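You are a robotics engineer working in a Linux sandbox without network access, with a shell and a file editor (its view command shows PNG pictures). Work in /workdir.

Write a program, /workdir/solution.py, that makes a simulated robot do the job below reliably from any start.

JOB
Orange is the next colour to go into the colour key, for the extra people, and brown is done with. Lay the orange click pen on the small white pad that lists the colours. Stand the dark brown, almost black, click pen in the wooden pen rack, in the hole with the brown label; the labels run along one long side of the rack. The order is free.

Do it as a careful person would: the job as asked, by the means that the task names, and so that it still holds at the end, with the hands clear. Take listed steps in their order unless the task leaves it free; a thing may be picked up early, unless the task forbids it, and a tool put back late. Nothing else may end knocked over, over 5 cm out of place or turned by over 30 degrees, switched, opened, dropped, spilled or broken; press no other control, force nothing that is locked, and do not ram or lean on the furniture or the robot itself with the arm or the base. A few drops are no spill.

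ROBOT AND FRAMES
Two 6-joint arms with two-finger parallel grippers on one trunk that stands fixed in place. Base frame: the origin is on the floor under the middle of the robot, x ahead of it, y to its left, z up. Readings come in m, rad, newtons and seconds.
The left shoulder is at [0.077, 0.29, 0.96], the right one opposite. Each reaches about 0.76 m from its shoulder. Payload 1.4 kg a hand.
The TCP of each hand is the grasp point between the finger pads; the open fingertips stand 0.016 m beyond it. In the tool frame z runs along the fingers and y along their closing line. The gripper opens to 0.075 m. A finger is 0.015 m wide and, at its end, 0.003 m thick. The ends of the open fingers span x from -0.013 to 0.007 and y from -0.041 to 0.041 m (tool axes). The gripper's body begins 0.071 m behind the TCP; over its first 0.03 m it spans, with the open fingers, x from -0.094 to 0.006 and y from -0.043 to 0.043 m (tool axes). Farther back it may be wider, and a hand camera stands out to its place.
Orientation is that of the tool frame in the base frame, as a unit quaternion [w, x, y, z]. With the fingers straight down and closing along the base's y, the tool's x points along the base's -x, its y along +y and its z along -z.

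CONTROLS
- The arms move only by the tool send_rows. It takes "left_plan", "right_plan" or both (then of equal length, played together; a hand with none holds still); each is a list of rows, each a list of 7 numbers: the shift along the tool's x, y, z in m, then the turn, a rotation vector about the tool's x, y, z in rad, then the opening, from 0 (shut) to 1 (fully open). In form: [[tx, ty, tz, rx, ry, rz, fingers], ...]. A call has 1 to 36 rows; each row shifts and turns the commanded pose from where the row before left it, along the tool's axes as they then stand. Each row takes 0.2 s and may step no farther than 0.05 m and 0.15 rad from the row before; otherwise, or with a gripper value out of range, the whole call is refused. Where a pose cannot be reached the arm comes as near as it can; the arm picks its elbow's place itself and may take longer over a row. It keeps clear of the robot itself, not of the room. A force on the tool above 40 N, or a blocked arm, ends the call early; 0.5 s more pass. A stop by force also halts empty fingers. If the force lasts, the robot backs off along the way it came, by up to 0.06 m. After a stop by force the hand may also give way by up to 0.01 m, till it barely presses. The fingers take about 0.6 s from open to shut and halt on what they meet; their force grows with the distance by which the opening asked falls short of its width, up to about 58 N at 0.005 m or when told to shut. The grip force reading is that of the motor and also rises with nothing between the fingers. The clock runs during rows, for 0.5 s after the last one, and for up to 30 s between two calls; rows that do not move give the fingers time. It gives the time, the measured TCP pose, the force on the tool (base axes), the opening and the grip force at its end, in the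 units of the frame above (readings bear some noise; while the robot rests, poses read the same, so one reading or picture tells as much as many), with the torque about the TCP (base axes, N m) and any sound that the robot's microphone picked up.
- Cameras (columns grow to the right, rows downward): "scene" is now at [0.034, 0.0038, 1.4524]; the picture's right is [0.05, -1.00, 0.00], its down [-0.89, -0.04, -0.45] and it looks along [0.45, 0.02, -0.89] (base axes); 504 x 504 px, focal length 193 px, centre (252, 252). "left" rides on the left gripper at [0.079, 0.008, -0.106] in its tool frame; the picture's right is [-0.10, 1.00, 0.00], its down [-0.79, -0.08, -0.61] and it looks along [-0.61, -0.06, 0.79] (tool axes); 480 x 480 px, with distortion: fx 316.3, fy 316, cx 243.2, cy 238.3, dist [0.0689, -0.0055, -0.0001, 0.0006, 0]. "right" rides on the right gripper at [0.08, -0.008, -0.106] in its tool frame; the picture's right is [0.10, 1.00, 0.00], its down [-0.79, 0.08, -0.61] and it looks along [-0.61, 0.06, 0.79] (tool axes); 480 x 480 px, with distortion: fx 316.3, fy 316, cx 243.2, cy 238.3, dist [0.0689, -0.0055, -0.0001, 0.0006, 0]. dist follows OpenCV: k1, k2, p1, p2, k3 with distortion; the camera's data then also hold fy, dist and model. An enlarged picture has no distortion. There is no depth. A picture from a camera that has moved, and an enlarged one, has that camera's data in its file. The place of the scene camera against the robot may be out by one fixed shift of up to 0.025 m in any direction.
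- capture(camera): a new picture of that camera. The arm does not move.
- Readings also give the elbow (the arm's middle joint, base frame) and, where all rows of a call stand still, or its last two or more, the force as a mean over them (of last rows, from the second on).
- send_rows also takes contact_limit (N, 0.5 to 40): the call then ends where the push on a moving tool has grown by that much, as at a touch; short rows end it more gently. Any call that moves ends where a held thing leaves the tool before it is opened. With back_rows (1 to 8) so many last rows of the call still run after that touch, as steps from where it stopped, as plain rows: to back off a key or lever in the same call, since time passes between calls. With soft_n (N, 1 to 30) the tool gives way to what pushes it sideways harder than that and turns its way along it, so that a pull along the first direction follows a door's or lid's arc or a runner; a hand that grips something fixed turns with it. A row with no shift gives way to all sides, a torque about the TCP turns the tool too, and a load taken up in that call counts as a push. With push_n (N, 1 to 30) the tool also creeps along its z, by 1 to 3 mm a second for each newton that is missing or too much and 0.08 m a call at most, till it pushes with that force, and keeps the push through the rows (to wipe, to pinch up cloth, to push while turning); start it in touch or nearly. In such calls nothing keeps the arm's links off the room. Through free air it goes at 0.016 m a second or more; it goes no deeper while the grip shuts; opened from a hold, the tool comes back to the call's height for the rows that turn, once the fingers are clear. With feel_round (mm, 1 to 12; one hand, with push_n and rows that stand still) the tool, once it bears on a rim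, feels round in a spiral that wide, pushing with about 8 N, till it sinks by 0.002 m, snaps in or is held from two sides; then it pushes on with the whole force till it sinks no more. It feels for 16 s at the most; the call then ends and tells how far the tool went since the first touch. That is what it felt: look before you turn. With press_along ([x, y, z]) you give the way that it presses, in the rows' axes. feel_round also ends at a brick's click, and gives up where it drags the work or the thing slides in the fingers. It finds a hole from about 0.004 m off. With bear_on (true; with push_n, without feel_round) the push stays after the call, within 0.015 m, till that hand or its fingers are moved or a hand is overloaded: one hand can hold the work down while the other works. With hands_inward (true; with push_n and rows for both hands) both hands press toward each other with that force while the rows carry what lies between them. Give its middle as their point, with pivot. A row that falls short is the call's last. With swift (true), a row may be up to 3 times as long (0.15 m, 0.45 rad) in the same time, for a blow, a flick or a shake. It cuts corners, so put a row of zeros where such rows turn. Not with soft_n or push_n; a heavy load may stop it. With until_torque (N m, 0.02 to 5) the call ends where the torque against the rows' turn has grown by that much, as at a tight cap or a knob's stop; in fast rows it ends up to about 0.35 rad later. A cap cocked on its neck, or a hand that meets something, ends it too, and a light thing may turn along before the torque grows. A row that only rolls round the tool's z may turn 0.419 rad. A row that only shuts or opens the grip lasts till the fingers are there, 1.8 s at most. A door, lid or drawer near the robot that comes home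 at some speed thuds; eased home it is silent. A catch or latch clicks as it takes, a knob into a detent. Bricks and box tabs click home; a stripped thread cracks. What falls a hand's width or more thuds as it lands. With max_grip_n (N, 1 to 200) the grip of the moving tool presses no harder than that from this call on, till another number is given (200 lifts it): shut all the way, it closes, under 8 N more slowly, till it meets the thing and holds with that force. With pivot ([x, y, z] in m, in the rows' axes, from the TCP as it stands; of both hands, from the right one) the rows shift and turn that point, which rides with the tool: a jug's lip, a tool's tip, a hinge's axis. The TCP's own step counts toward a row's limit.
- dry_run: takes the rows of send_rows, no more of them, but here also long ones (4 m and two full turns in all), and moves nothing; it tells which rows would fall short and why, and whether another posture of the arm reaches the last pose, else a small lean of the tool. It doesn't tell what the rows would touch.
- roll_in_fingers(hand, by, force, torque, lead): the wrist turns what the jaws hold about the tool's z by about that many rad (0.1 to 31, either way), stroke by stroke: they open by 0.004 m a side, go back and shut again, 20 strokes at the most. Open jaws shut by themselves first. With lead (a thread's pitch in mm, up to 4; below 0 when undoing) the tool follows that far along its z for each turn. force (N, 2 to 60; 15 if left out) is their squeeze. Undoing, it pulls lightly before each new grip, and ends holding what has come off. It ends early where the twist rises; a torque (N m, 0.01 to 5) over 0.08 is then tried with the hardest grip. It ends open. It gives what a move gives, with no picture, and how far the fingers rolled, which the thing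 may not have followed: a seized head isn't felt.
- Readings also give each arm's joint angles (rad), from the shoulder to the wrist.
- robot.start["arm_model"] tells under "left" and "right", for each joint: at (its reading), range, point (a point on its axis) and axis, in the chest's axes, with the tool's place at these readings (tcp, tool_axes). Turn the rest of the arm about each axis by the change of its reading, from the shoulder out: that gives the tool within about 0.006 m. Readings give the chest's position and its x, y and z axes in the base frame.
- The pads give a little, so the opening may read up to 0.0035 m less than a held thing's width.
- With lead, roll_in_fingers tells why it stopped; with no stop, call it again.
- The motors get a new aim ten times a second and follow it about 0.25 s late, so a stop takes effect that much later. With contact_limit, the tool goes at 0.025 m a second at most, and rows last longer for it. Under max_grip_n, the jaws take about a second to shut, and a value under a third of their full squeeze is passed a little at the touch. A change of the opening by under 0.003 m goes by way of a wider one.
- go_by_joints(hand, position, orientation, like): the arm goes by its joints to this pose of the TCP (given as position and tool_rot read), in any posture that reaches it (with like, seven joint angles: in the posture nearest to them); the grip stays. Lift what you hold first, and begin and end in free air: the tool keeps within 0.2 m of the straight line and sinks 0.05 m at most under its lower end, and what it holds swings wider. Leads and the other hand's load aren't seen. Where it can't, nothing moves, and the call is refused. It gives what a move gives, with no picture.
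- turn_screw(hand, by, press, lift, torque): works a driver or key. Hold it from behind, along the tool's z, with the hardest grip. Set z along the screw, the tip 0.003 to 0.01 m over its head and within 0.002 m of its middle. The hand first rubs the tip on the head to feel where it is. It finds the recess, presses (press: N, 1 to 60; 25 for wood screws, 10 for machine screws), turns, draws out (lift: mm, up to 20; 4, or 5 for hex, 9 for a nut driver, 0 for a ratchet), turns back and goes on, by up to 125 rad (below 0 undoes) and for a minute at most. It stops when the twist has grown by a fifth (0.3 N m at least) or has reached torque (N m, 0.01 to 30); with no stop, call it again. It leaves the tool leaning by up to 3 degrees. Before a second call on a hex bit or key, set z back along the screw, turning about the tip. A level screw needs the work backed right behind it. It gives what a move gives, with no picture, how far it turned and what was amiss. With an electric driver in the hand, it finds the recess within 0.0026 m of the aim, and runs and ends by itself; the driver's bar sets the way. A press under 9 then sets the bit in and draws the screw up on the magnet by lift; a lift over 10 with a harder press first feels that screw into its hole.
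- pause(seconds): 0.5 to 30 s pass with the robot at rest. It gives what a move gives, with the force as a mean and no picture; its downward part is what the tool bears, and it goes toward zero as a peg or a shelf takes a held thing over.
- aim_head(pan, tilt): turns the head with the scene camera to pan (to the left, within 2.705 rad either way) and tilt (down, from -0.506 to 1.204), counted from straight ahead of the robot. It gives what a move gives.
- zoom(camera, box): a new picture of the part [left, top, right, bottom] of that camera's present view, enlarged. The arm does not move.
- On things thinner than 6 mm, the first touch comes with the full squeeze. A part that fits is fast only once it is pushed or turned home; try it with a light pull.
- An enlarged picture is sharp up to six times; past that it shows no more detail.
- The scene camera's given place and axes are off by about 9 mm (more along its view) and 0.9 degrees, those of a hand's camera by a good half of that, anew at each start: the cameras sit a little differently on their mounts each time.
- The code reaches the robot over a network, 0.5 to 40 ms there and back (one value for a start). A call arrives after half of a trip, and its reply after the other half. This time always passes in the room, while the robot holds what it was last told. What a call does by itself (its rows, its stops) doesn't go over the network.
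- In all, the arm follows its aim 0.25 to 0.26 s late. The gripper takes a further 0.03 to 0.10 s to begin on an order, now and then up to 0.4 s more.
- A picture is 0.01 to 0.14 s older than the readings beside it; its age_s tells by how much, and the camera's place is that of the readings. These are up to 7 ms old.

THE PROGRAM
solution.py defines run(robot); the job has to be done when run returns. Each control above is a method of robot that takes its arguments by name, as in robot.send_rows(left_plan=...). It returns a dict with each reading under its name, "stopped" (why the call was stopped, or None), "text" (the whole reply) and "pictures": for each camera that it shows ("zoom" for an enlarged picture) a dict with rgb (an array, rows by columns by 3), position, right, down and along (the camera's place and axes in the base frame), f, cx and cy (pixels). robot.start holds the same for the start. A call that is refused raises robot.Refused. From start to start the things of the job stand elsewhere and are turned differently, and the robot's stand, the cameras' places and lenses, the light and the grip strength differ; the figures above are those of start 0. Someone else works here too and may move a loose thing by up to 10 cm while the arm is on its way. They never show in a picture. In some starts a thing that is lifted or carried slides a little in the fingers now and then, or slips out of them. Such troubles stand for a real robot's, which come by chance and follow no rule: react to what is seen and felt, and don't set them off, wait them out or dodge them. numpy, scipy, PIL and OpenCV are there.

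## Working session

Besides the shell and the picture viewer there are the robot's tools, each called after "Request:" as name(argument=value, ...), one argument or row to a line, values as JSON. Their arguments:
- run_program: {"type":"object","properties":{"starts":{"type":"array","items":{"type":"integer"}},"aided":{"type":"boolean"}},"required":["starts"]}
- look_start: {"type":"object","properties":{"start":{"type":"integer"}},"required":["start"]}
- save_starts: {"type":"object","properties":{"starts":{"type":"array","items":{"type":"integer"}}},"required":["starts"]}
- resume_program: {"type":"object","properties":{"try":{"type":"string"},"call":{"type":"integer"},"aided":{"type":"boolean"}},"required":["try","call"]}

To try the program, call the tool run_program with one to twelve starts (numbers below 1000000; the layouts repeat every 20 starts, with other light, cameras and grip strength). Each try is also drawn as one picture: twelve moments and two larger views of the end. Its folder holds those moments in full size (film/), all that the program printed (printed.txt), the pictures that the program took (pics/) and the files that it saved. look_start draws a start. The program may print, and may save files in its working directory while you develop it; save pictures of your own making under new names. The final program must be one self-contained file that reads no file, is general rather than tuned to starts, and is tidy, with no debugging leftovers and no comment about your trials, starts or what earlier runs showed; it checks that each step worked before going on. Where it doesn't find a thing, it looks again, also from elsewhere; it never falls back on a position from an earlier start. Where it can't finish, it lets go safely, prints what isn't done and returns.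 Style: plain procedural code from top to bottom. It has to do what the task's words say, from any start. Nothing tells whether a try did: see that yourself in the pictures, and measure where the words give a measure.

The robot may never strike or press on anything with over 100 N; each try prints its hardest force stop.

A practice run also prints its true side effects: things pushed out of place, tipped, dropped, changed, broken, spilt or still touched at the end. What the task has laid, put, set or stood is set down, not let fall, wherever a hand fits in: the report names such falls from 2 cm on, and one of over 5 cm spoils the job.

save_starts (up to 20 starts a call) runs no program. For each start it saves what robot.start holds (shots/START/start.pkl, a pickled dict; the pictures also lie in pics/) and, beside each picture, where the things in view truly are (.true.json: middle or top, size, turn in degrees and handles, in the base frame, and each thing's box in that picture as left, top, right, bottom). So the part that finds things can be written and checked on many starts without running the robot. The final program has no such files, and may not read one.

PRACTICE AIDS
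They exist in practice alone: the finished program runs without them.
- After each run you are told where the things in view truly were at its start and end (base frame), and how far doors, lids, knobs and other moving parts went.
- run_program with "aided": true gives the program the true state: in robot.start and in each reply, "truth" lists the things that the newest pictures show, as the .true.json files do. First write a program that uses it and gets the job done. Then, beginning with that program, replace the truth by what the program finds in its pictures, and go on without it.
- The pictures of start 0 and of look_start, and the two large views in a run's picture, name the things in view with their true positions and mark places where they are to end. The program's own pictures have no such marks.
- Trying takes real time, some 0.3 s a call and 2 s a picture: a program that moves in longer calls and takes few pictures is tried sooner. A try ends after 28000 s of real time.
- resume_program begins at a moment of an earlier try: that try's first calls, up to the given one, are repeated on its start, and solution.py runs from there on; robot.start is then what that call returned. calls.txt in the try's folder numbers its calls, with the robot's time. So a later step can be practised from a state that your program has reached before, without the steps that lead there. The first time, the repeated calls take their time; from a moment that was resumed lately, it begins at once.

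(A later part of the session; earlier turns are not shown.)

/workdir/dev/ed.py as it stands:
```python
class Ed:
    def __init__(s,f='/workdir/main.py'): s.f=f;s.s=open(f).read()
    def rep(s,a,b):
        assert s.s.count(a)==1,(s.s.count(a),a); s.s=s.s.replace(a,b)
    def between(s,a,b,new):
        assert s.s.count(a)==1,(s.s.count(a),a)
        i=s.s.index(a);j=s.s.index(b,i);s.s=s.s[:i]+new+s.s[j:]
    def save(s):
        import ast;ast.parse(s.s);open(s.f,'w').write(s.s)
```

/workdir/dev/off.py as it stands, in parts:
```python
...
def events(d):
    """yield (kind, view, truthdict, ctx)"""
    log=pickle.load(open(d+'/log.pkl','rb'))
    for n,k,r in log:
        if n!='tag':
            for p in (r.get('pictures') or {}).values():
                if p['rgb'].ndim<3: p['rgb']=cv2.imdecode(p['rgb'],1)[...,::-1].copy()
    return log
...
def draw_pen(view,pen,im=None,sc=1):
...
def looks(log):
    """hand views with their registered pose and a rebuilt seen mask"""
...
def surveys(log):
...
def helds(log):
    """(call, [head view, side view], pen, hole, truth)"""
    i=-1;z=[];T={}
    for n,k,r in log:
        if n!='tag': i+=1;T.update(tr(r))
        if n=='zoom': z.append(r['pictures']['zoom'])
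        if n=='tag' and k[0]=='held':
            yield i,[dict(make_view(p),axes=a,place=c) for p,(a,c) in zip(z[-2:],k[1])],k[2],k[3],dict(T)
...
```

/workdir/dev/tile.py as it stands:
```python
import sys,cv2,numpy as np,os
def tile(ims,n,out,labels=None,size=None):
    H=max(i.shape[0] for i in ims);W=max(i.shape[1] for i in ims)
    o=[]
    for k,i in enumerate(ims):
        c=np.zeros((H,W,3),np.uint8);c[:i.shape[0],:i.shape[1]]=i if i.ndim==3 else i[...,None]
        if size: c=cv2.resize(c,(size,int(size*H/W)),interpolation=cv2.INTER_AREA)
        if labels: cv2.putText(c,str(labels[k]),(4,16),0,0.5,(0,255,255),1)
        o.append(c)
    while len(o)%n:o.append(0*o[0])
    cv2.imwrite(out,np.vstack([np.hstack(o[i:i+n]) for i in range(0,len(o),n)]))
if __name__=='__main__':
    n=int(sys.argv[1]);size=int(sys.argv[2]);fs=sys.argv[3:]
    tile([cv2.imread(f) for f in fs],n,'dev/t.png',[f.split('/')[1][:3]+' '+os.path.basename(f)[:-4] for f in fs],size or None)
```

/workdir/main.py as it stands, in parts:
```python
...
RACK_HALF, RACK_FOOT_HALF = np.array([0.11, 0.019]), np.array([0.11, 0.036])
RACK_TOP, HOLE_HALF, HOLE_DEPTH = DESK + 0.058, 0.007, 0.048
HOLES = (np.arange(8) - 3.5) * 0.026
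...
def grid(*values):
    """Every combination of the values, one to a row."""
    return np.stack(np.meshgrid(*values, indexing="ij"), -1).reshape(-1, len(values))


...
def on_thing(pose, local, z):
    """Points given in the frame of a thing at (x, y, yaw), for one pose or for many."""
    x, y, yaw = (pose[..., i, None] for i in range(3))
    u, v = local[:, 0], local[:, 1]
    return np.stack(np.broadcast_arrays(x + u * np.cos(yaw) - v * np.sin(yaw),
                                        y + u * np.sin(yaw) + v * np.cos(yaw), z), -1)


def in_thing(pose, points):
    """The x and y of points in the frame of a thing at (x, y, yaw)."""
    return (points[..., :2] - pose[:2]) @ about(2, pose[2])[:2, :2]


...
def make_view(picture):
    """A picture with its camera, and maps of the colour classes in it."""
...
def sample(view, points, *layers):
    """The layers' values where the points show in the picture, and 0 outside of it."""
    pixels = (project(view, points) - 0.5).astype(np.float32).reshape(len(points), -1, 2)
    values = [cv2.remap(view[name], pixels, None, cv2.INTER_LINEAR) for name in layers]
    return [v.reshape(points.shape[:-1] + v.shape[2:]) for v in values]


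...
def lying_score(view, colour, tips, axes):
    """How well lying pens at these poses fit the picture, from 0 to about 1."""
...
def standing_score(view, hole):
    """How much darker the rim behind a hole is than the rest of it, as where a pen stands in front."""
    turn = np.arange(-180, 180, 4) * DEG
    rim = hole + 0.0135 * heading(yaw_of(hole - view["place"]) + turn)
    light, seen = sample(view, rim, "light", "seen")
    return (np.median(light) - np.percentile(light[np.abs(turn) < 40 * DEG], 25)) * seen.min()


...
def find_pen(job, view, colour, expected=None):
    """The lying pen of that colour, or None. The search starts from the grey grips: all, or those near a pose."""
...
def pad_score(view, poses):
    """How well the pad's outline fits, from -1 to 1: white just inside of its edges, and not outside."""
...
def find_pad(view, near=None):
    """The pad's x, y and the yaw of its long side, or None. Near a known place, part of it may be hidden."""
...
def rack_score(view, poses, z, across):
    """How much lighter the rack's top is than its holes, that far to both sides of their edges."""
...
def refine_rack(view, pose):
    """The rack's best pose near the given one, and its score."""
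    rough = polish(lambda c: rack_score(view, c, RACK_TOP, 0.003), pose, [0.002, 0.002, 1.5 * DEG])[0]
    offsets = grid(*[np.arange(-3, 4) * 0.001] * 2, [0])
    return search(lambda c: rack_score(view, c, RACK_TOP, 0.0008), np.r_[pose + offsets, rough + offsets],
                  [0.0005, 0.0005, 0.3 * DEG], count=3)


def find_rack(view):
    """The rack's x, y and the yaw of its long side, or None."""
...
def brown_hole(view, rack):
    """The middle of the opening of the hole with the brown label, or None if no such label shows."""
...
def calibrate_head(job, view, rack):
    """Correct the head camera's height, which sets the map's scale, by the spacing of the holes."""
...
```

View /workdir/dev/t.png

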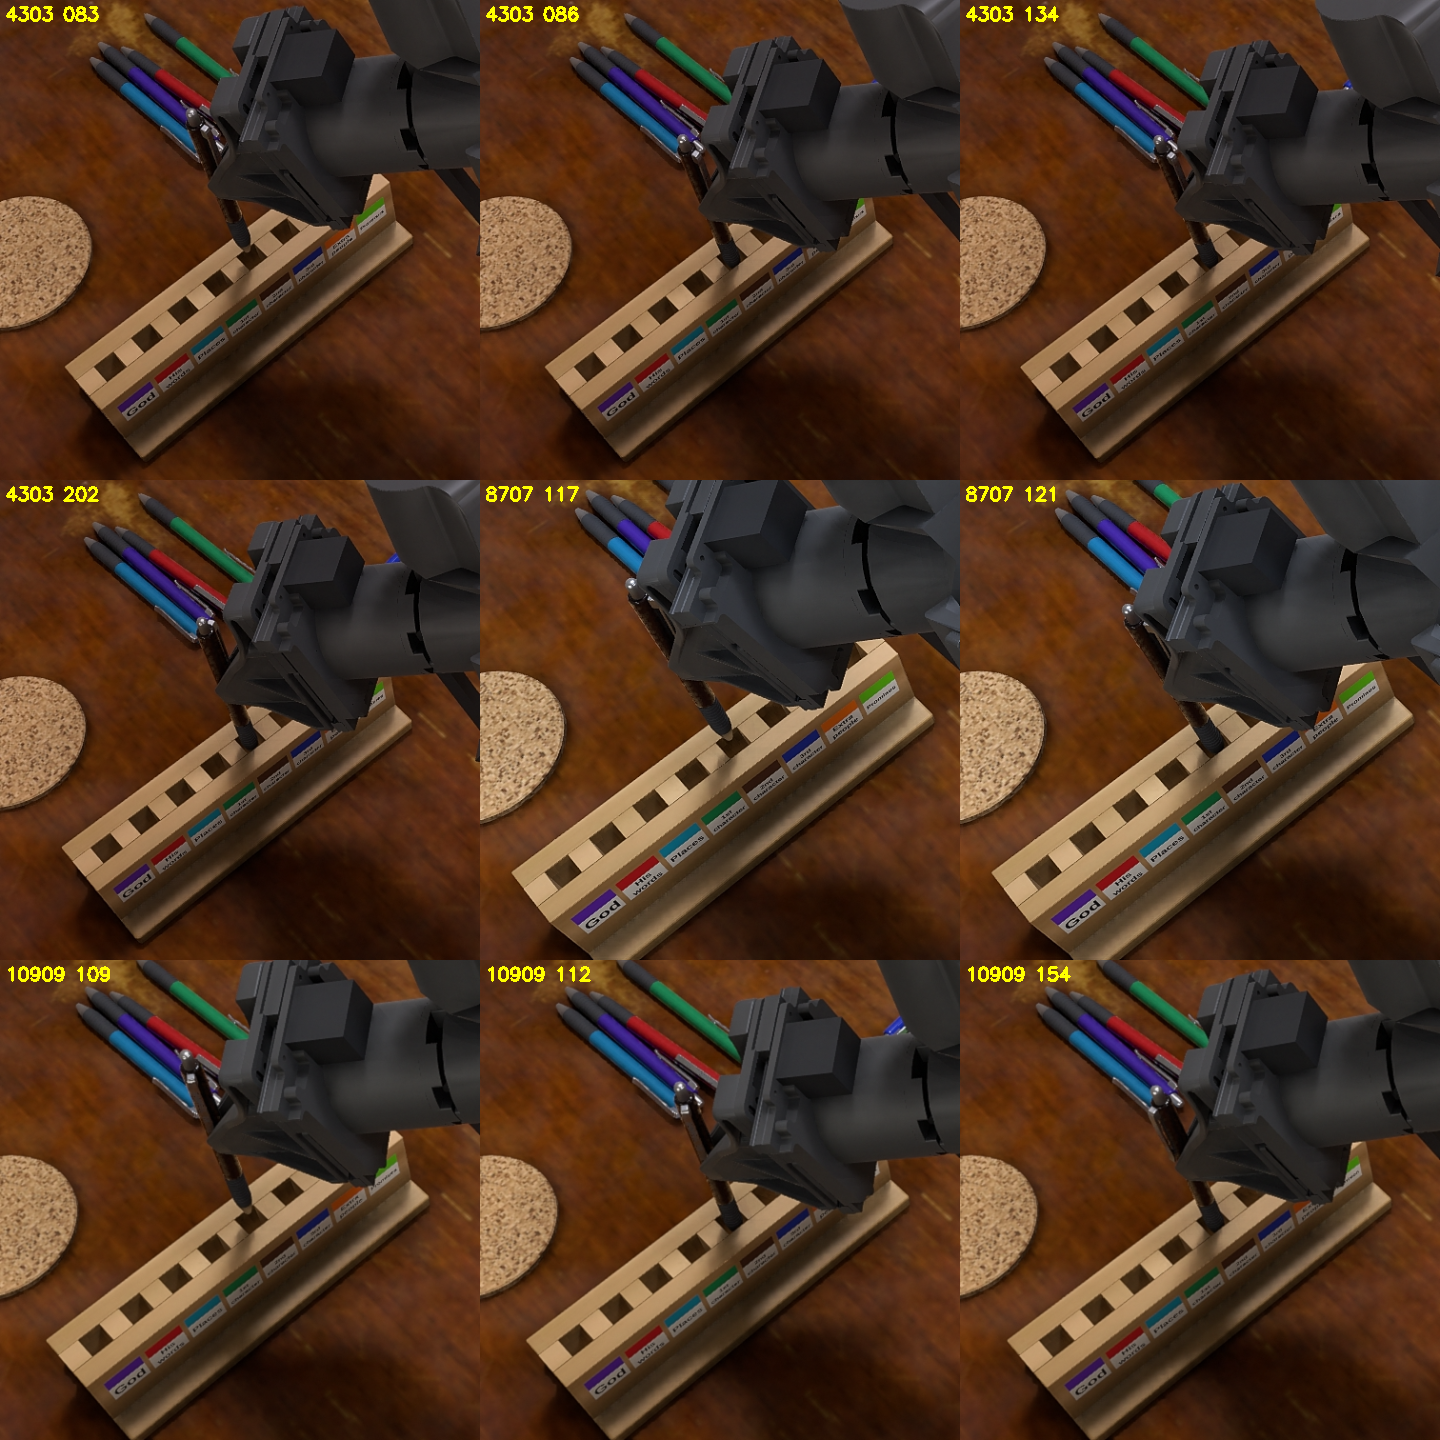

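```bash
cd /workdir; cat runs/024_start4303/pics/086_zoom.json; cat > dev/t_label.py <<'E'
import json,cv2,numpy as np
import main as M
from main import *
def load(s,n):
    j=json.load(open(f'runs/024_start{s}/pics/{n}_zoom.json'))
    j['rgb']=cv2.imread(f'runs/024_start{s}/pics/{n}_zoom.png')[...,::-1].copy()
    return make_view(j)
np.set_printoptions(precision=2,suppress=True,linewidth=160)
for s,ns in [('4303',['014','083','086','134','202']),('8707',['014','117','121']),('10909',['014','109','112','154'])]:
    rack=find_rack(load(s,'014'))
    for n in ns:
        view=load(s,n)
        r_,sc=refine_rack(view,rack)
        side = np.sign(in_thing(r_, view["place"])[1])
        local = grid(HOLES, [side * RACK_HALF[1]])[:, None] + grid([-0.006, 0, 0.006], [0])
        band, text = (np.median(sample(view, on_thing(r_, local.reshape(-1, 2), RACK_TOP - depth).reshape(8, 3, 3),"rgb")[0], 1) for depth in (0.0135, 0.020))
        paper = np.median(text.max(1))
        r, g, b = (band / paper).T
        brown = (r > 0.15) & (r < 0.55) & (g > 0.38 * r) & (g < 0.8 * r) & (b < 0.65 * r)
        print(s,n,'score %.2f paper %.0f'%(sc,paper),'brown',np.nonzero(brown)[0],'hole',brown_hole(view,r_))
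        print('   r',r,'\n   g/r',g/r,'\n   b/r',b/r,'\n   text',text.max(1))
E
dev/py dev/t_label.py
```

```text
{"position": [0.0412, 0.0001, 1.4583], "right": [0.0008, -1.0, 0.0], "down": [-0.8576, -0.0007, -0.5143], "along": [0.5143, 0.0004, -0.8576], "f": 1225.3, "cx": 558.0, "cy": 210.0, "age_s": 0.04}4303 014 score 0.96 paper 134 brown [3] hole [0.38 0.17 0.82]
   r [0.47 1.12 0.16 0.39 0.11 0.1  0.87 0.42] 
   g/r [1.83 0.41 1.26 0.49 5.08 5.89 0.1  0.34] 
   b/r [0.17 0.04 4.38 0.28 2.51 6.9  0.1  1.53] 
   text [138.34 133.   134.96 136.28 127.83 126.54 142.03 130.64]
4303 083 score 0.77 paper 102 brown [3] hole [0.38 0.17 0.82]
   r [0.6  1.17 0.15 0.34 0.09 0.09 0.95 0.47] 
   g/r [1.83 0.41 1.18 0.44 4.74 6.43 0.1  0.33] 
   b/r [0.15 0.04 4.19 0.22 2.17 7.4  0.1  1.55] 
   text [134.71 127.71  90.84  94.18  85.77  93.57 111.66 110.16]
4303 086 score 0.67 paper 93 brown [0 3] hole [0.44 0.12 0.82]
   r [0.27 0.44 0.16 0.37 0.11 0.09 1.08 0.51] 
   g/r [0.77 0.9  1.13 0.46 4.69 7.37 0.1  0.33] 
   b/r [0.43 0.83 4.04 0.21 2.16 8.63 0.11 1.54] 
   text [ 24.73  42.04  90.37  94.75  89.44 100.32 118.2  108.59]
4303 134 score 0.67 paper 93 brown [0 3] hole [0.44 0.12 0.82]
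   r [0.21 0.4  0.17 0.38 0.11 0.09 1.07 0.51] 
   g/r [0.73 0.89 1.1  0.46 4.89 7.4  0.1  0.33] 
   b/r [0.61 0.9  3.95 0.21 2.3  8.66 0.1  1.55] 
   text [ 21.49  40.91  92.33  94.13  91.29 101.37 117.39 110.37]
4303 202 score 0.65 paper 91 brown [3] hole [0.38 0.17 0.82]
   r [0.3  0.39 0.17 0.37 0.11 0.1  1.08 0.53] 
   g/r [0.86 0.88 1.13 0.45 5.06 7.11 0.1  0.32] 
   b/r [0.77 0.83 4.02 0.21 2.41 8.26 0.1  1.52] 
   text [ 27.29  41.18  88.    92.1   89.8  104.06 118.16 111.02]
8707 014 score 0.73 paper 158 brown [3] hole [0.37 0.25 0.82]
   r [0.45 1.08 0.16 0.38 0.1  0.08 0.84 0.41] 
   g/r [1.96 0.44 1.43 0.55 5.53 7.08 0.12 0.37] 
   b/r [0.17 0.03 4.94 0.34 2.91 8.58 0.14 1.72] 
   text [164.1  175.21 159.58 156.54 151.33 147.73 162.44 152.54]
8707 117 score 0.68 paper 134 brown [3] hole [0.37 0.25 0.82]
   r [0.47 0.96 0.13 0.31 0.09 0.08 0.98 0.48] 
   g/r [1.96 0.41 1.33 0.52 5.67 8.07 0.12 0.38] 
   b/r [0.16 0.04 4.63 0.31 2.96 9.87 0.14 1.75] 
   text [143.95 135.22 112.28 114.35 120.52 132.84 156.02 150.14]
8707 121 score 0.58 paper 131 brown [1 3] hole [0.41 0.21 0.82]
   r [0.47 0.25 0.13 0.32 0.09 0.08 1.   0.49] 
   g/r [1.93 0.69 1.35 0.51 6.49 8.66 0.12 0.39] 
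   b/r [ 0.17  0.53  4.79  0.3   3.46 10.63  0.15  1.75] 
   text [133.73 129.16 108.6  112.09 125.05 142.18 156.6  149.65]
10909 014 score 0.48 paper 124 brown [3] hole [0.4  0.18 0.82]
   r [0.56 1.27 0.21 0.44 0.16 0.14 0.96 0.48] 
   g/r [1.81 0.43 1.18 0.51 3.94 4.91 0.13 0.37] 
   b/r [0.19 0.05 3.94 0.28 1.93 5.68 0.12 1.55] 
   text [142.12 158.64 124.93 124.04 119.53 118.8  135.84 114.47]
10909 109 score 0.47 paper 97 brown [3] hole [0.4  0.18 0.82]
   r [0.24 1.14 0.17 0.37 0.12 0.11 1.09 0.54] 
   g/r [1.25 0.39 1.14 0.46 4.48 6.41 0.11 0.36] 
   b/r [0.7  0.04 3.87 0.22 2.16 7.46 0.11 1.59] 
   text [133.99 113.82  81.45  82.85  75.58  94.24 116.87 100.38]
10909 112 score 0.44 paper 86 brown [3] hole [0.4  0.18 0.82]
   r [0.28 0.32 0.18 0.41 0.14 0.13 1.22 0.61] 
   g/r [0.81 0.89 1.19 0.48 5.2  6.67 0.11 0.37] 
   b/r [0.7  0.85 3.97 0.22 2.59 7.76 0.12 1.58] 
   text [ 30.13  37.41  80.56  81.39  90.96 100.92 117.55  99.56]
10909 154 score 0.44 paper 87 brown [3] hole [0.4  0.18 0.82]
   r [0.35 0.44 0.18 0.42 0.13 0.12 1.17 0.6 ] 
   g/r [0.84 0.84 1.16 0.48 4.53 6.24 0.12 0.35] 
   b/r [0.7  0.7  3.94 0.23 2.17 7.16 0.11 1.57] 
   text [ 27.85 108.16  80.94  82.52  78.47  91.71 114.78 101.07]
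```

```bash
cd /workdir; cat dev/off.py | head -90; cat dev/instr.py | head -120
```

```text
import sys,pickle,time;sys.path[:0]=['.','dev']
from main import *
import main
np.set_printoptions(precision=4,suppress=True,linewidth=200)
from tile import tile
def events(d):
    """yield (kind, view, truthdict, ctx)"""
    log=pickle.load(open(d+'/log.pkl','rb'))
    for n,k,r in log:
        if n!='tag':
            for p in (r.get('pictures') or {}).values():
                if p['rgb'].ndim<3: p['rgb']=cv2.imdecode(p['rgb'],1)[...,::-1].copy()
    return log
def tr(r): return {t['name']:t for t in r.get('truth',[])}
def draw_pen(view,pen,im=None,sc=1):
    im=np.clip(view['rgb'],0,255).astype(np.uint8)[...,::-1].copy() if im is None else im
    if sc!=1: im=cv2.resize(im,None,fx=sc,fy=sc,interpolation=cv2.INTER_CUBIC)
    if pen is None: return im
    al=np.r_[np.arange(0,0.143,0.004)];
    for sd in(-1,1):
        for p in project(view,on_pen(view,pen['tip'][None],pen['axis'][None],al,sd*pen_radius(al))[0]): cv2.circle(im,tuple(int(c) for c in p*sc),0,(0,255,0),1)
    for a in(0.0115,0.0415):
        ac=np.linspace(-0.005,0.005,5)
        for p in project(view,on_pen(view,pen['tip'][None],pen['axis'][None],a+0*ac,ac)[0]): cv2.circle(im,tuple(int(c) for c in p*sc),0,(0,255,255),1)
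    return im
def looks(log):
    """hand views with their registered pose and a rebuilt seen mask"""
    last=None;i=0
    for n,k,r in log:
        if n!='tag': i+=1
        if n=='capture': last=(i-1,r)
        if n=='tag' and k[0]=='look':
            v=dict(make_view(last[1]['pictures'][k[1]]),axes=k[2],place=k[3],sure=k[4])
            if len(k)>5: v['seen']=k[5].astype(np.float32)
            yield last[0],v,tr(last[1])
def surveys(log):
    i=0;z=[]
    for n,k,r in log:
        if n!='tag': i+=1
        if n=='zoom' and k['camera']=='scene' and k['box'][2]-k['box'][0]==126: z.append(r)
        if n=='tag' and k[0]=='survey':
            t=[r['pictures']['zoom'] for r in z[-6:]];T={}
            for r in z[-6:]: T.update(tr(r))
            rgb=np.vstack([np.hstack([x['rgb'] for x in t[j:j+3]]) for j in(0,3)])
            yield i-1,dict(make_view(dict(t[0],rgb=rgb)),axes=k[1],place=k[2]),T,k
def helds(log):
    """(call, [head view, side view], pen, hole, truth)"""
    i=-1;z=[];T={}
    for n,k,r in log:
        if n!='tag': i+=1;T.update(tr(r))
        if n=='zoom': z.append(r['pictures']['zoom'])
        if n=='tag' and k[0]=='held':
            yield i,[dict(make_view(p),axes=a,place=c) for p,(a,c) in zip(z[-2:],k[1])],k[2],k[3],dict(T)
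def crop(im,c,h):
    u,v=(int(x) for x in np.clip(c,h,np.array(im.shape[1::-1])-h));return im[v-h:v+h,u-h:u+h]

# ---- dev instrumentation
def _truth(name):
    for n,k,r in reversed(_rec.log):
        if n!='tag' and 'truth' in r:
            for t in r['truth']:
                if t['name']==name: return np.array(t.get('centre') or t.get('top')), t['yaw'], t.get('tilt')
def _wrap(name, fmt):
    f=globals()[name]
    def g(*a,**k):
        r=f(*a,**k)
        try: T(name, fmt(r,*a,**k))
        except Exception as e: T(name,'fmt error',repr(e))
        return r
    globals()[name]=g
def _mm(v): return np.round(np.array(v)*1000,1)
def _deg(R): return np.round(rotvec(R)/DEG,1)
def _pen(p): return None if p is None else f"{_mm(middle_of(p))} {yaw_of(p['axis'])/DEG:.1f}"
def _pose(p): return None if p is None else f"{_mm(p[:2])} {p[2]/DEG:.1f}"
def _lk(r,job,arm):
    _rec.tag(('look',arm['name'],r['axes'],r['place'],r['sure'],r['seen']>0))
    return f"{arm['name']} sure={r['sure']} shift{_mm(arm['shift'])} twist{_deg(arm['twist'])} at{_mm(tool_pose(job,arm)[0])}"
_wrap('look',_lk)
_wrap('find_pen',lambda r,job,view,c,near=None:f"{c} {_pen(r)} {'' if r is None else round(float(lying_score(view,c,r['tip'][None],r['axis'][None])[0]),2)}")
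_wrap('find_pad',lambda r,v,*a:f"{_pose(r)} {'' if r is None else round(float(pad_score(v,r[None])[0]),2)}")
def _sv(r,job):
    _rec.tag(('survey',job['head']['axes'],job['head']['place'].copy(),job['rack'],job['hole'],job['pad'],job['pens']))
    return f"rack {_pose(job['rack'])} hole {job['hole']}"
_wrap('survey',_sv)
_wrap('calibrate_eye',lambda r,job,arm:f"{arm['name']} {_mm(arm['eye'][0])}")
_wrap('settle',lambda r,job,arm,p,R,*a,**k:f"miss{_mm(tool_pose(job,arm)[0]-p)} {_deg(tool_pose(job,arm)[1]@R.T)}")
_wrap('glide',lambda r,job,arm,p,R:f"miss{_mm(tool_pose(job,arm)[0]-p)} F{job['reading'][arm['name']+'_wrist_force']}")
_wrap('touch_down',lambda r,job,arm,p,R,s:f"miss{_mm(tool_pose(job,arm)[0]-p)} F{job['reading'][arm['name']+'_wrist_force']}")
_wrap('set_grip',lambda r,job,arm,o,*a:f"{o} w{job['reading'][arm['name']+'_width']} f{job['reading'][arm['name']+'_grip_force']} at{_mm(tool_pose(job,arm)[0])}")
def _g(g):
    ax=g['frame'][:,0];f=np.sign(ax[0]);return f"f{f:+.0f} lean{np.degrees(np.arcsin(ax[2]*f)):.0f} s{(g['tip']-PINCH)@ax*1000:.0f} deep{-(g['tip']-PINCH)@g['frame'][:,2]*1000:.1f}"
_wrap('plan_move',lambda r,job,c:f"{c} {r[0]['name']} {_g(r[1])} roll{r[2]/DEG:.0f} "+('' if r[3] is None else f"via {_pen(dict(tip=r[3]['tip'],axis=r[3]['frame'][:,0]))}"))
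_wrap('take_pen',lambda r,job,arm,*a:_g(arm['held']))
_wrap('standing_score',lambda r,*a:f"{r:.2f}")
def _mh(r,job,arm,views):
    _rec.tag(('held',[(v['axes'],v['place'].copy()) for v in views],r,job['hole']))
    c=_truth('brown click pen')[0]-np.r_[_truth('brown rack hole')[0][:2],RACK_TOP] if _truth('brown click pen') else None
    return f"tip{_mm(r['tip']-job['hole'])} tilt{np.round(r['axis'][:2]/DEG,1)} err{None if c is None else _mm(r['tip']-0.067*r['axis']-job['hole']-c)} g{[round(float(grip_score(v,r['tip'][None],r['axis'][None])[0]),2) for v in views]} {_g(arm['held'])} shift{_mm(arm['shift'])}"
_wrap('measure_held_pen',_mh)
_wrap('watch_from_side',lambda r,job,sv:f"{refine_rack(r,job['rack'])[1]:.2f} {_mm(r['place']-sv['place'])}")
_wrap('watch_from_head',lambda r,job:f"{refine_rack(r,job['rack'])[1]:.2f} {_mm(job['hole'])}")
_print=print
def _tinit(s,*a):
    Exception.__init__(s,*a);T('TROUBLE',*a)
Trouble.__init__=_tinit
```

```bash
cd /workdir; cat > dev/labels.py <<'E'
from off import *
import glob,json,os
def cols(view,rack):
    side = np.sign(in_thing(rack, view["place"])[1])
    local = grid(HOLES, [side * RACK_HALF[1]])[:, None] + grid([-0.006, 0, 0.006], [0])
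    return [np.median(sample(view, on_thing(rack, local.reshape(-1, 2), RACK_TOP - depth).reshape(8, 3, 3),"rgb")[0], 1) for depth in (0.0135, 0.020)]
out=[]
def add(tag,view,rack,hole):
    r,sc=refine_rack(view,rack)
    k=np.linalg.norm(on_thing(r,grid(HOLES,[0]),RACK_TOP)-hole,axis=-1).argmin()
    out.append((tag,sc,k,*cols(view,r)))
for d in sorted(glob.glob('runs/01[2-9]_*')+glob.glob('runs/02[0-3]_*')):
    if not os.path.exists(d+'/log.pkl'): continue
    try: log=events(d)
    except Exception as e: print(d,e);continue
    rack=None
    for i,v,T,k in surveys(log):
        if k[3] is not None and k[4] is not None:
            rack,hole=k[3],k[4];add((d,i,'survey'),v,rack,hole)
    if rack is None: continue
    for i,vs,pen,h,T in helds(log): add((d,i,'held'),vs[0],rack,hole)
    for i,v,T in looks(log):
        if v['sure']:
            pts=on_thing(rack,grid(HOLES,[0]),RACK_TOP)
            if sample(v,pts,'seen')[0].min()>0.9 and in_thing(rack,v['place'])[1]*in_thing(rack,np.zeros(3))[1]>0: add((d,i,'hand'),v,rack,hole)
    print(d,len(out),flush=True)
for d in sorted(glob.glob('runs/024_*')):
    def load(f):
        j=json.load(open(f));j['rgb']=cv2.imread(f[:-4]+'png')[...,::-1].copy();return make_view(j)
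    v=load(d+'/pics/014_zoom.json');rack=find_rack(v);hole=brown_hole(v,rack);add((d,14,'survey'),v,rack,hole)
    for f in sorted(glob.glob(d+'/pics/*_zoom.json')):
        j=json.load(open(f))
        if abs(j['position'][2]-v['place'][2])<0.01 and j['f']>1.1*v['focal'][0]: add((d,f[-13:-10],'held'),load(f),rack,hole)
    print(d,len(out),flush=True)
pickle.dump(out,open('dev/labels.pkl','wb'))
E
time dev/py dev/labels.py | tail -5
```

```text
runs/021_start35 365
runs/022_start37 377
runs/022_start39 389
runs/022_start40 409
runs/023_start40 417Traceback (most recent call last):
  File "/workdir/dev/labels.py", line 30, in <module>
    v=load(d+'/pics/014_zoom.json');rack=find_rack(v);hole=brown_hole(v,rack);add((d,14,'survey'),v,rack,hole)
  File "/workdir/dev/labels.py", line 29, in load
    j=json.load(open(f));j['rgb']=cv2.imread(f[:-4]+'png')[...,::-1].copy();return make_view(j)
                ~~~~^^^
FileNotFoundError: [Errno 2] No such file or directory: 'runs/024_start1000/pics/014_zoom.json'

real	2m11.965s
user	2m2.638s
sys	0m5.495s
```

```bash
cd /workdir; ls runs/024_start1000/pics | head -24 | tr '\n' ' '; sed -i "s|v=load(d+'/pics/014_zoom.json')|v=load(sorted(glob.glob(d+'/pics/*_zoom.json'))[6])|" dev/labels.py; time dev/py dev/labels.py | tail -3
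```

```text
000_left.json 000_left.png 000_right.json 000_right.png 000_scene.json 000_scene.png 004_scene.json 004_scene.png 007_zoom.json 007_zoom.png 008_zoom.json 008_zoom.png 009_zoom.json 009_zoom.png 010_zoom.json 010_zoom.png 011_zoom.json 011_zoom.png 012_zoom.json 012_zoom.png 013_zoom.json 013_zoom.png 017_right.json 017_right.png runs/024_start7606 461
runs/024_start8707 469
runs/024_start9808 473
real	2m37.560s
user	2m32.946s
sys	0m5.439s
```

```bash
cd /workdir; cat > dev/labels2.py <<'E'
import pickle,numpy as np
np.set_printoptions(precision=2,suppress=True,linewidth=170)
out=pickle.load(open('dev/labels.pkl','rb'))
from collections import Counter
print(Counter((t[2],int(k)) for t,sc,k,b,x in out))
for kind in('survey','held','hand'):
    rows=[]
    for t,sc,k,band,text in out:
        if t[2]!=kind or sc<0.3: continue
        paper=np.median(text.max(1));r,g,b=(band/paper).T
        rows.append([sc,r[k],g[k]/r[k],b[k]/r[k],text[k].max()/paper,np.sum((g>r)|(b>r))])
    rows=np.array(rows);print(kind,len(rows));print(np.percentile(rows,[0,2,50,98,100],axis=0))
print('false candidates (loose)')
for t,sc,k,band,text in out:
    if sc<0.3: continue
    paper=np.median(text.max(1));r,g,b=(band/paper).T
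    br=(r > 0.12) & (r < 0.75) & (g > 0.33 * r) & (g < 0.8 * r) & (b < 0.7 * r)
    for j in np.nonzero(br)[0]:
        if j!=k: print(t,'sc%.2f'%sc,k,j,np.array([r[j],g[j]/r[j],b[j]/r[j],text[j].max()/paper]),'true',np.array([r[k],g[k]/r[k],b[k]/r[k],text[k].max()/paper]))
E
python3 dev/labels2.py
```

```text
Counter({('survey', 3): 227, ('held', 3): 212, ('hand', 3): 34})
survey 227
[[0.48 0.36 0.49 0.26 0.94 5.  ]
 [0.61 0.37 0.49 0.28 0.97 5.  ]
 [0.82 0.38 0.54 0.32 1.02 5.  ]
 [1.04 0.42 0.6  0.39 1.07 5.  ]
 [1.04 0.44 0.63 0.41 1.08 5.  ]]
held 212
[[0.44 0.29 0.43 0.15 0.8  4.  ]
 [0.5  0.31 0.44 0.21 0.84 4.  ]
 [0.75 0.36 0.5  0.27 0.97 5.  ]
 [1.05 0.42 0.54 0.33 1.13 5.  ]
 [1.1  0.45 0.56 0.34 1.18 6.  ]]
hand 32
[[0.31 0.59 0.66 0.42 0.89 0.  ]
 [0.31 0.6  0.67 0.44 0.96 0.  ]
 [0.41 1.03 0.79 0.57 1.02 0.  ]
 [0.57 1.12 0.8  0.6  1.07 5.  ]
 [0.64 1.13 0.8  0.6  1.07 5.  ]]
false candidates (loose)
('runs/016_start12', 69, 'held') sc0.79 3 1 [0.63 0.65 0.39 1.06] true [0.41 0.52 0.28 1.09]
('runs/018_start21', 100, 'held') sc0.65 3 0 [0.3  0.78 0.66 0.29] true [0.36 0.51 0.29 0.99]
('runs/018_start24', 90, 'held') sc0.80 3 0 [0.31 0.75 0.66 0.49] true [0.4  0.5  0.24 1.08]
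('runs/024_start4303', '086', 'held') sc0.67 3 0 [0.27 0.77 0.43 0.27] true [0.37 0.46 0.21 1.02]
('runs/024_start4303', '134', 'held') sc0.67 3 0 [0.21 0.73 0.61 0.23] true [0.38 0.46 0.21 1.01]
('runs/024_start8707', '121', 'held') sc0.58 3 1 [0.25 0.69 0.53 0.98] true [0.32 0.51 0.3  0.85]
```

```bash
cd /workdir; cat > dev/labels3.py <<'E'
import pickle,numpy as np
np.set_printoptions(precision=2,suppress=True,linewidth=170)
out=[o for o in pickle.load(open('dev/labels.pkl','rb')) if o[1]>0.3]
for mode in('max','wb'):
    F=[]
    for t,sc,k,band,text in out:
        paper=np.median(text.max(1)) if mode=='max' else np.median(text,0)
        r,g,b=((band+1)/(paper+1)).T
        F.append(np.c_[r,g/r,b/r])
    F=np.array(F);head=np.array([o[0][2]!='hand' for o in out])
    c=np.median(F[head,3],0);print(mode,c,np.percentile(F[head,3],[0,100],axis=0))
    d=np.linalg.norm(F-c,axis=-1)
    print(' true',np.percentile(d[head,3],[50,98,100]),'false',np.sort(np.delete(d[head],3,1).min(1))[:10],'margin',np.sort((np.delete(d,3,1).min(1)-d[:,3])[head])[:5])
    print(' hand true',np.sort(d[~head,3])[:6],'false',np.sort(np.delete(d[~head],3,1).min(1))[:5])
E
python3 dev/labels3.py
```

```text
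max [0.39 0.53 0.31] [[0.3  0.45 0.19]
 [0.45 0.63 0.42]]
 true [0.04 0.11 0.15] false [0.29 0.31 0.32 0.42 0.42 0.42 0.43 0.45 0.45 0.47] margin [0.21 0.25 0.26 0.32 0.33]
 hand true [0.28 0.3  0.3  0.31 0.31 0.33] false [0.51 0.55 0.56 0.56 0.56]
wb [0.39 0.57 0.37] [[0.3  0.49 0.23]
 [0.47 0.66 0.46]]
 true [0.04 0.11 0.16] false [0.3  0.32 0.37 0.42 0.46 0.48 0.5  0.5  0.52 0.54] margin [0.22 0.27 0.27 0.31 0.41]
 hand true [0.34 0.34 0.35 0.36 0.36 0.37] false [0.58 0.58 0.59 0.59 0.59]
```

```bash
cd /workdir; cat > dev/e_label.py <<'E'
from ed import Ed
e=Ed()
e.rep('''    paper = np.median(text.max(1))
    r, g, b = (band / paper).T
    brown = (r > 0.15) & (r < 0.55) & (g > 0.38 * r) & (g < 0.8 * r) & (b < 0.65 * r)
    if np.sum((g > r) | (b > r)) < 2 or not brown.any():
        return None
    return on_thing(rack, grid(HOLES[brown], [0]), RACK_TOP)[r[brown].argmin()]
''','''    r, g, b = ((band + 1) / (np.median(text.max(1)) + 1)).T
    unlike = np.linalg.norm(np.c_[r, g / r, b / r] - LABEL_BROWN, axis=1)
    if np.sum((g > r) | (b > r)) < 2 or unlike.min() > 0.27:
        return None
    return on_thing(rack, grid(HOLES, [0]), RACK_TOP)[unlike.argmin()]
''')
e.rep('''HOLES = (np.arange(8) - 3.5) * 0.026
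''','''HOLES = (np.arange(8) - 3.5) * 0.026

# The brown of a label: its red against the label's white, and its green and blue against its red.
LABEL_BROWN = np.array([0.39, 0.53, 0.31])
''')
e.save()
E
dev/py dev/e_label.py; dev/py dev/t_label.py | grep hole; cat > dev/t_handlabel.py <<'E'
from off import *
ims=[]
for d in ['runs/022_start40','runs/017_start18']:
    log=events(d);k=[k for i,v,T,k in surveys(log) if k[3] is not None][0];rack,hole=k[3],k[4]
    seen=set()
    for i,v,T in looks(log):
        pts=on_thing(rack,grid(HOLES,[0]),RACK_TOP)
        key=tuple(np.round(v['place']/0.03))
        if v['sure'] and sample(v,pts,'seen')[0].mean()>0.6 and key not in seen:
            seen.add(key)
            r=find_rack(v);h=None if r is None else brown_hole(v,r)
            print(d,i,v['place'],'side',in_thing(rack,v['place'])[1]*np.sign(in_thing(rack,np.zeros(3))[1]),r,rack,h)
            im=draw_pen(v,None);cv2.putText(im,str(i),(5,20),0,0.6,(0,255,255),2);ims.append(im)
ims=ims[:9]+[np.zeros_like(ims[0])]*9
cv2.imwrite('dev/t.png',np.vstack([np.hstack(ims[i:i+3]) for i in (0,3,6)]))
E
dev/py dev/t_handlabel.py
```

```text
4303 014 score 0.96 paper 134 brown [3] hole [0.38 0.17 0.82]
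4303 083 score 0.77 paper 102 brown [3] hole [0.38 0.17 0.82]
4303 086 score 0.67 paper 93 brown [0 3] hole [0.38 0.17 0.82]
4303 134 score 0.67 paper 93 brown [0 3] hole [0.38 0.17 0.82]
4303 202 score 0.65 paper 91 brown [3] hole [0.38 0.17 0.82]
8707 014 score 0.73 paper 158 brown [3] hole [0.37 0.25 0.82]
8707 117 score 0.68 paper 134 brown [3] hole [0.37 0.25 0.82]
8707 121 score 0.58 paper 131 brown [1 3] hole [0.37 0.25 0.82]
10909 014 score 0.48 paper 124 brown [3] hole [0.4  0.18 0.82]
10909 109 score 0.47 paper 97 brown [3] hole [0.4  0.18 0.82]
10909 112 score 0.44 paper 86 brown [3] hole [0.4  0.18 0.82]
10909 154 score 0.44 paper 87 brown [3] hole [0.4  0.18 0.82]
runs/022_start40 24 [0.318  0.2102 1.0395] side 0.0754329687712276 [0.4116 0.2236 2.3535] [0.4112 0.2234 2.352 ] None
runs/022_start40 101 [0.3194 0.4894 1.0481] side -0.12211605470640072 [0.4114 0.2238 2.349 ] [0.4112 0.2234 2.352 ] None
runs/022_start40 141 [0.28   0.2266 1.0424] side 0.09081904414574421 [0.4116 0.2236 2.3538] [0.4112 0.2234 2.352 ] None
runs/022_start40 163 [0.164  0.1043 1.0648] side 0.25935681363513496 [0.4113 0.2231 2.3534] [0.4112 0.2234 2.352 ] None
runs/022_start40 203 [0.1657 0.1033 1.0649] side 0.2588959082587224 [0.4109 0.2235 2.3529] [0.4112 0.2234 2.352 ] None
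runs/022_start40 223 [0.1656 0.1052 1.0656] side 0.2576107036550297 [0.4113 0.2231 2.3518] [0.4112 0.2234 2.352 ] None
runs/022_start40 243 [0.1651 0.1036 1.065 ] side 0.25908486383986806 [0.4109 0.2236 2.3534] [0.4112 0.2234 2.352 ] None
runs/017_start18 36 [0.1802 0.3407 1.0696] side 0.020024104502935375 [0.3348 0.2168 2.3528] [0.3718 0.1806 2.3649] None
runs/017_start18 38 [0.2901 0.2253 1.0435] side 0.02528644151813484 [0.3724 0.1806 2.3627] [0.3718 0.1806 2.3649] None
runs/017_start18 40 [0.1708 0.1006 1.066 ] side 0.1978928526065208 [0.3717 0.1803 2.3634] [0.3718 0.1806 2.3649] [0.381  0.1712 0.818 ]
runs/017_start18 134 [0.1756 0.3329 1.0649] side 0.028888027249369466 [0.3718 0.1801 2.3584] [0.3718 0.1806 2.3649] None
runs/017_start18 141 [0.3403 0.3848 1.0299] side -0.12359667969161464 [0.3718 0.1808 2.3647] [0.3718 0.1806 2.3649] None
```

View /workdir/dev/t.png

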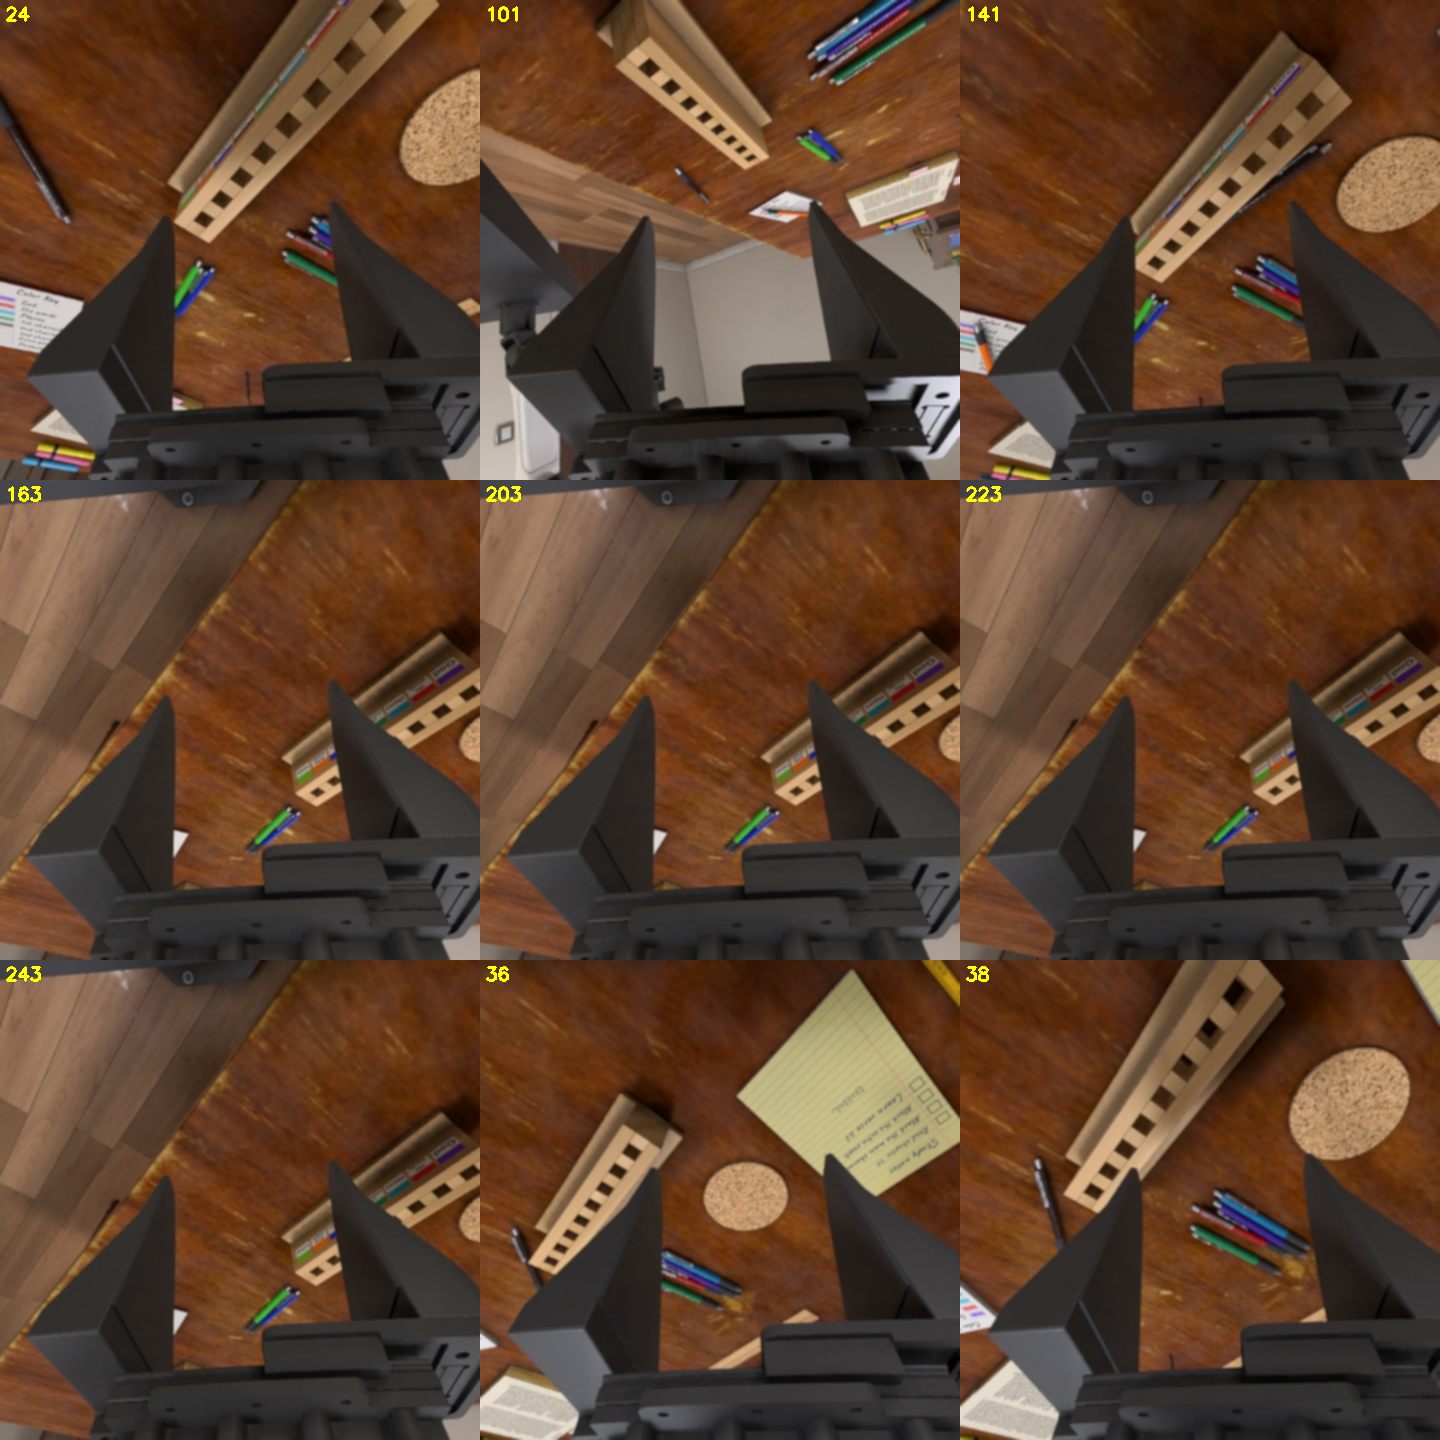

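```bash
cd /workdir; cat > dev/margins.py <<'E'
from off import *
import glob,json
def pic(f):
    j=json.load(open(f));j['rgb']=cv2.imread(f[:-4]+'png')[...,::-1].copy();return j
for d in sorted(sum((glob.glob('runs/'+p) for p in sys.argv[1:]),[])):
    Z=sorted(glob.glob(d+'/pics/*_zoom.json'))
    head=make_view(pic(glob.glob(d+'/pics/004_scene.json')[0]))
    def scene(fs):
        t=[pic(f) for f in fs];rgb=np.vstack([np.hstack([x['rgb'] for x in t[j:j+3]]) for j in(0,3)])
        return dict(make_view(dict(t[0],rgb=rgb)),axes=head['axes'],place=head['place'].copy())
    v=scene(Z[:6]);rack=find_rack(v);c=rack_score(v,rack[None],RACK_TOP,0.004)[0]
    z=dict(make_view(pic(Z[6])),axes=head['axes'],place=head['place'].copy())
    job={'head':head,'pad':None};z0=head['place'][2];calibrate_head(job,z,rack);v['place']=z['place']=head['place'].copy()
    rack=find_rack(v);hole=brown_hole(v,rack);pad=find_pad(v);job['pad']=pad
    P={k:find_pen(job,v,k) for k in('orange','brown')}
    e=scene(Z[-6:]);re=find_rack(e);he=brown_hole(e,re);job['pad']=pe=find_pad(e);o=find_pen(job,e,'orange')
    ls=lambda v,k,p:-1 if p is None else lying_score(v,k,p['tip'][None],p['axis'][None])[0]
    print(d[5:],'dz%.0f rack %.2f fine %.2f zoom %.2f pad %.2f or %.2f br %.2f empty %.2f | pad %.2f or %.2f stand %.2f'%((head['place'][2]-z0)*1e3,c,refine_rack(v,rack)[1],refine_rack(z,rack)[1],pad_score(v,pad[None])[0],ls(v,'orange',P['orange']),ls(v,'brown',P['brown']),standing_score(v,hole),pad_score(e,pe[None])[0],ls(e,'orange',o),standing_score(e,he)),flush=True)
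E
time dev/py dev/margins.py '024_*'
```

```text
024_start1000 dz7 rack 1.19 fine 0.69 zoom 0.81 pad 1.00 or 0.75 br 0.82 empty 0.02 | pad 0.98 or 0.75 stand 1.61
024_start10909 dz-14 rack 1.19 fine 0.74 zoom 0.87 pad 1.00 or 0.55 br 0.77 empty 0.01 | pad 0.97 or 0.76 stand 1.40
024_start2101 dz-16 rack 1.11 fine 0.96 zoom 1.03 pad 0.99 or 0.77 br 0.79 empty 0.02 | pad 0.99 or 0.77 stand 1.36
024_start3202 dz-8 rack 1.19 fine 0.77 zoom 0.90 pad 1.00 or 0.69 br 0.74 empty 0.02 | pad 0.98 or 0.75 stand 1.32
024_start4303 dz-1 rack 1.23 fine 0.86 zoom 0.99 pad 0.96 or 0.69 br 0.73 empty 0.02 | pad 0.93 or 0.78 stand 1.44
024_start5404 dz-6 rack 1.20 fine 0.82 zoom 0.94 pad 1.00 or 0.76 br 0.81 empty 0.02 | pad 0.95 or 0.73 stand 1.30
024_start6505 dz-8 rack 1.16 fine 0.81 zoom 0.92 pad 1.00 or 0.67 br 0.79 empty 0.01 | pad 0.97 or 0.80 stand 1.32
024_start7606 dz1 rack 1.19 fine 0.82 zoom 0.96 pad 1.00 or 0.67 br 0.79 empty 0.02 | pad 0.99 or 0.74 stand 1.47
024_start8707 dz-6 rack 1.13 fine 0.89 zoom 0.98 pad 1.00 or 0.65 br 0.76 empty 0.02 | pad 0.97 or 0.65 stand 1.37
Still running in the background as job /tmp/bash_jobs.1000/aefcf16a1ed0 (pid 2553).
```

```bash
cd /workdir; cp main.py solution.py; python3 -B -c "import solution; print('ok')"
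```

```text
ok
```

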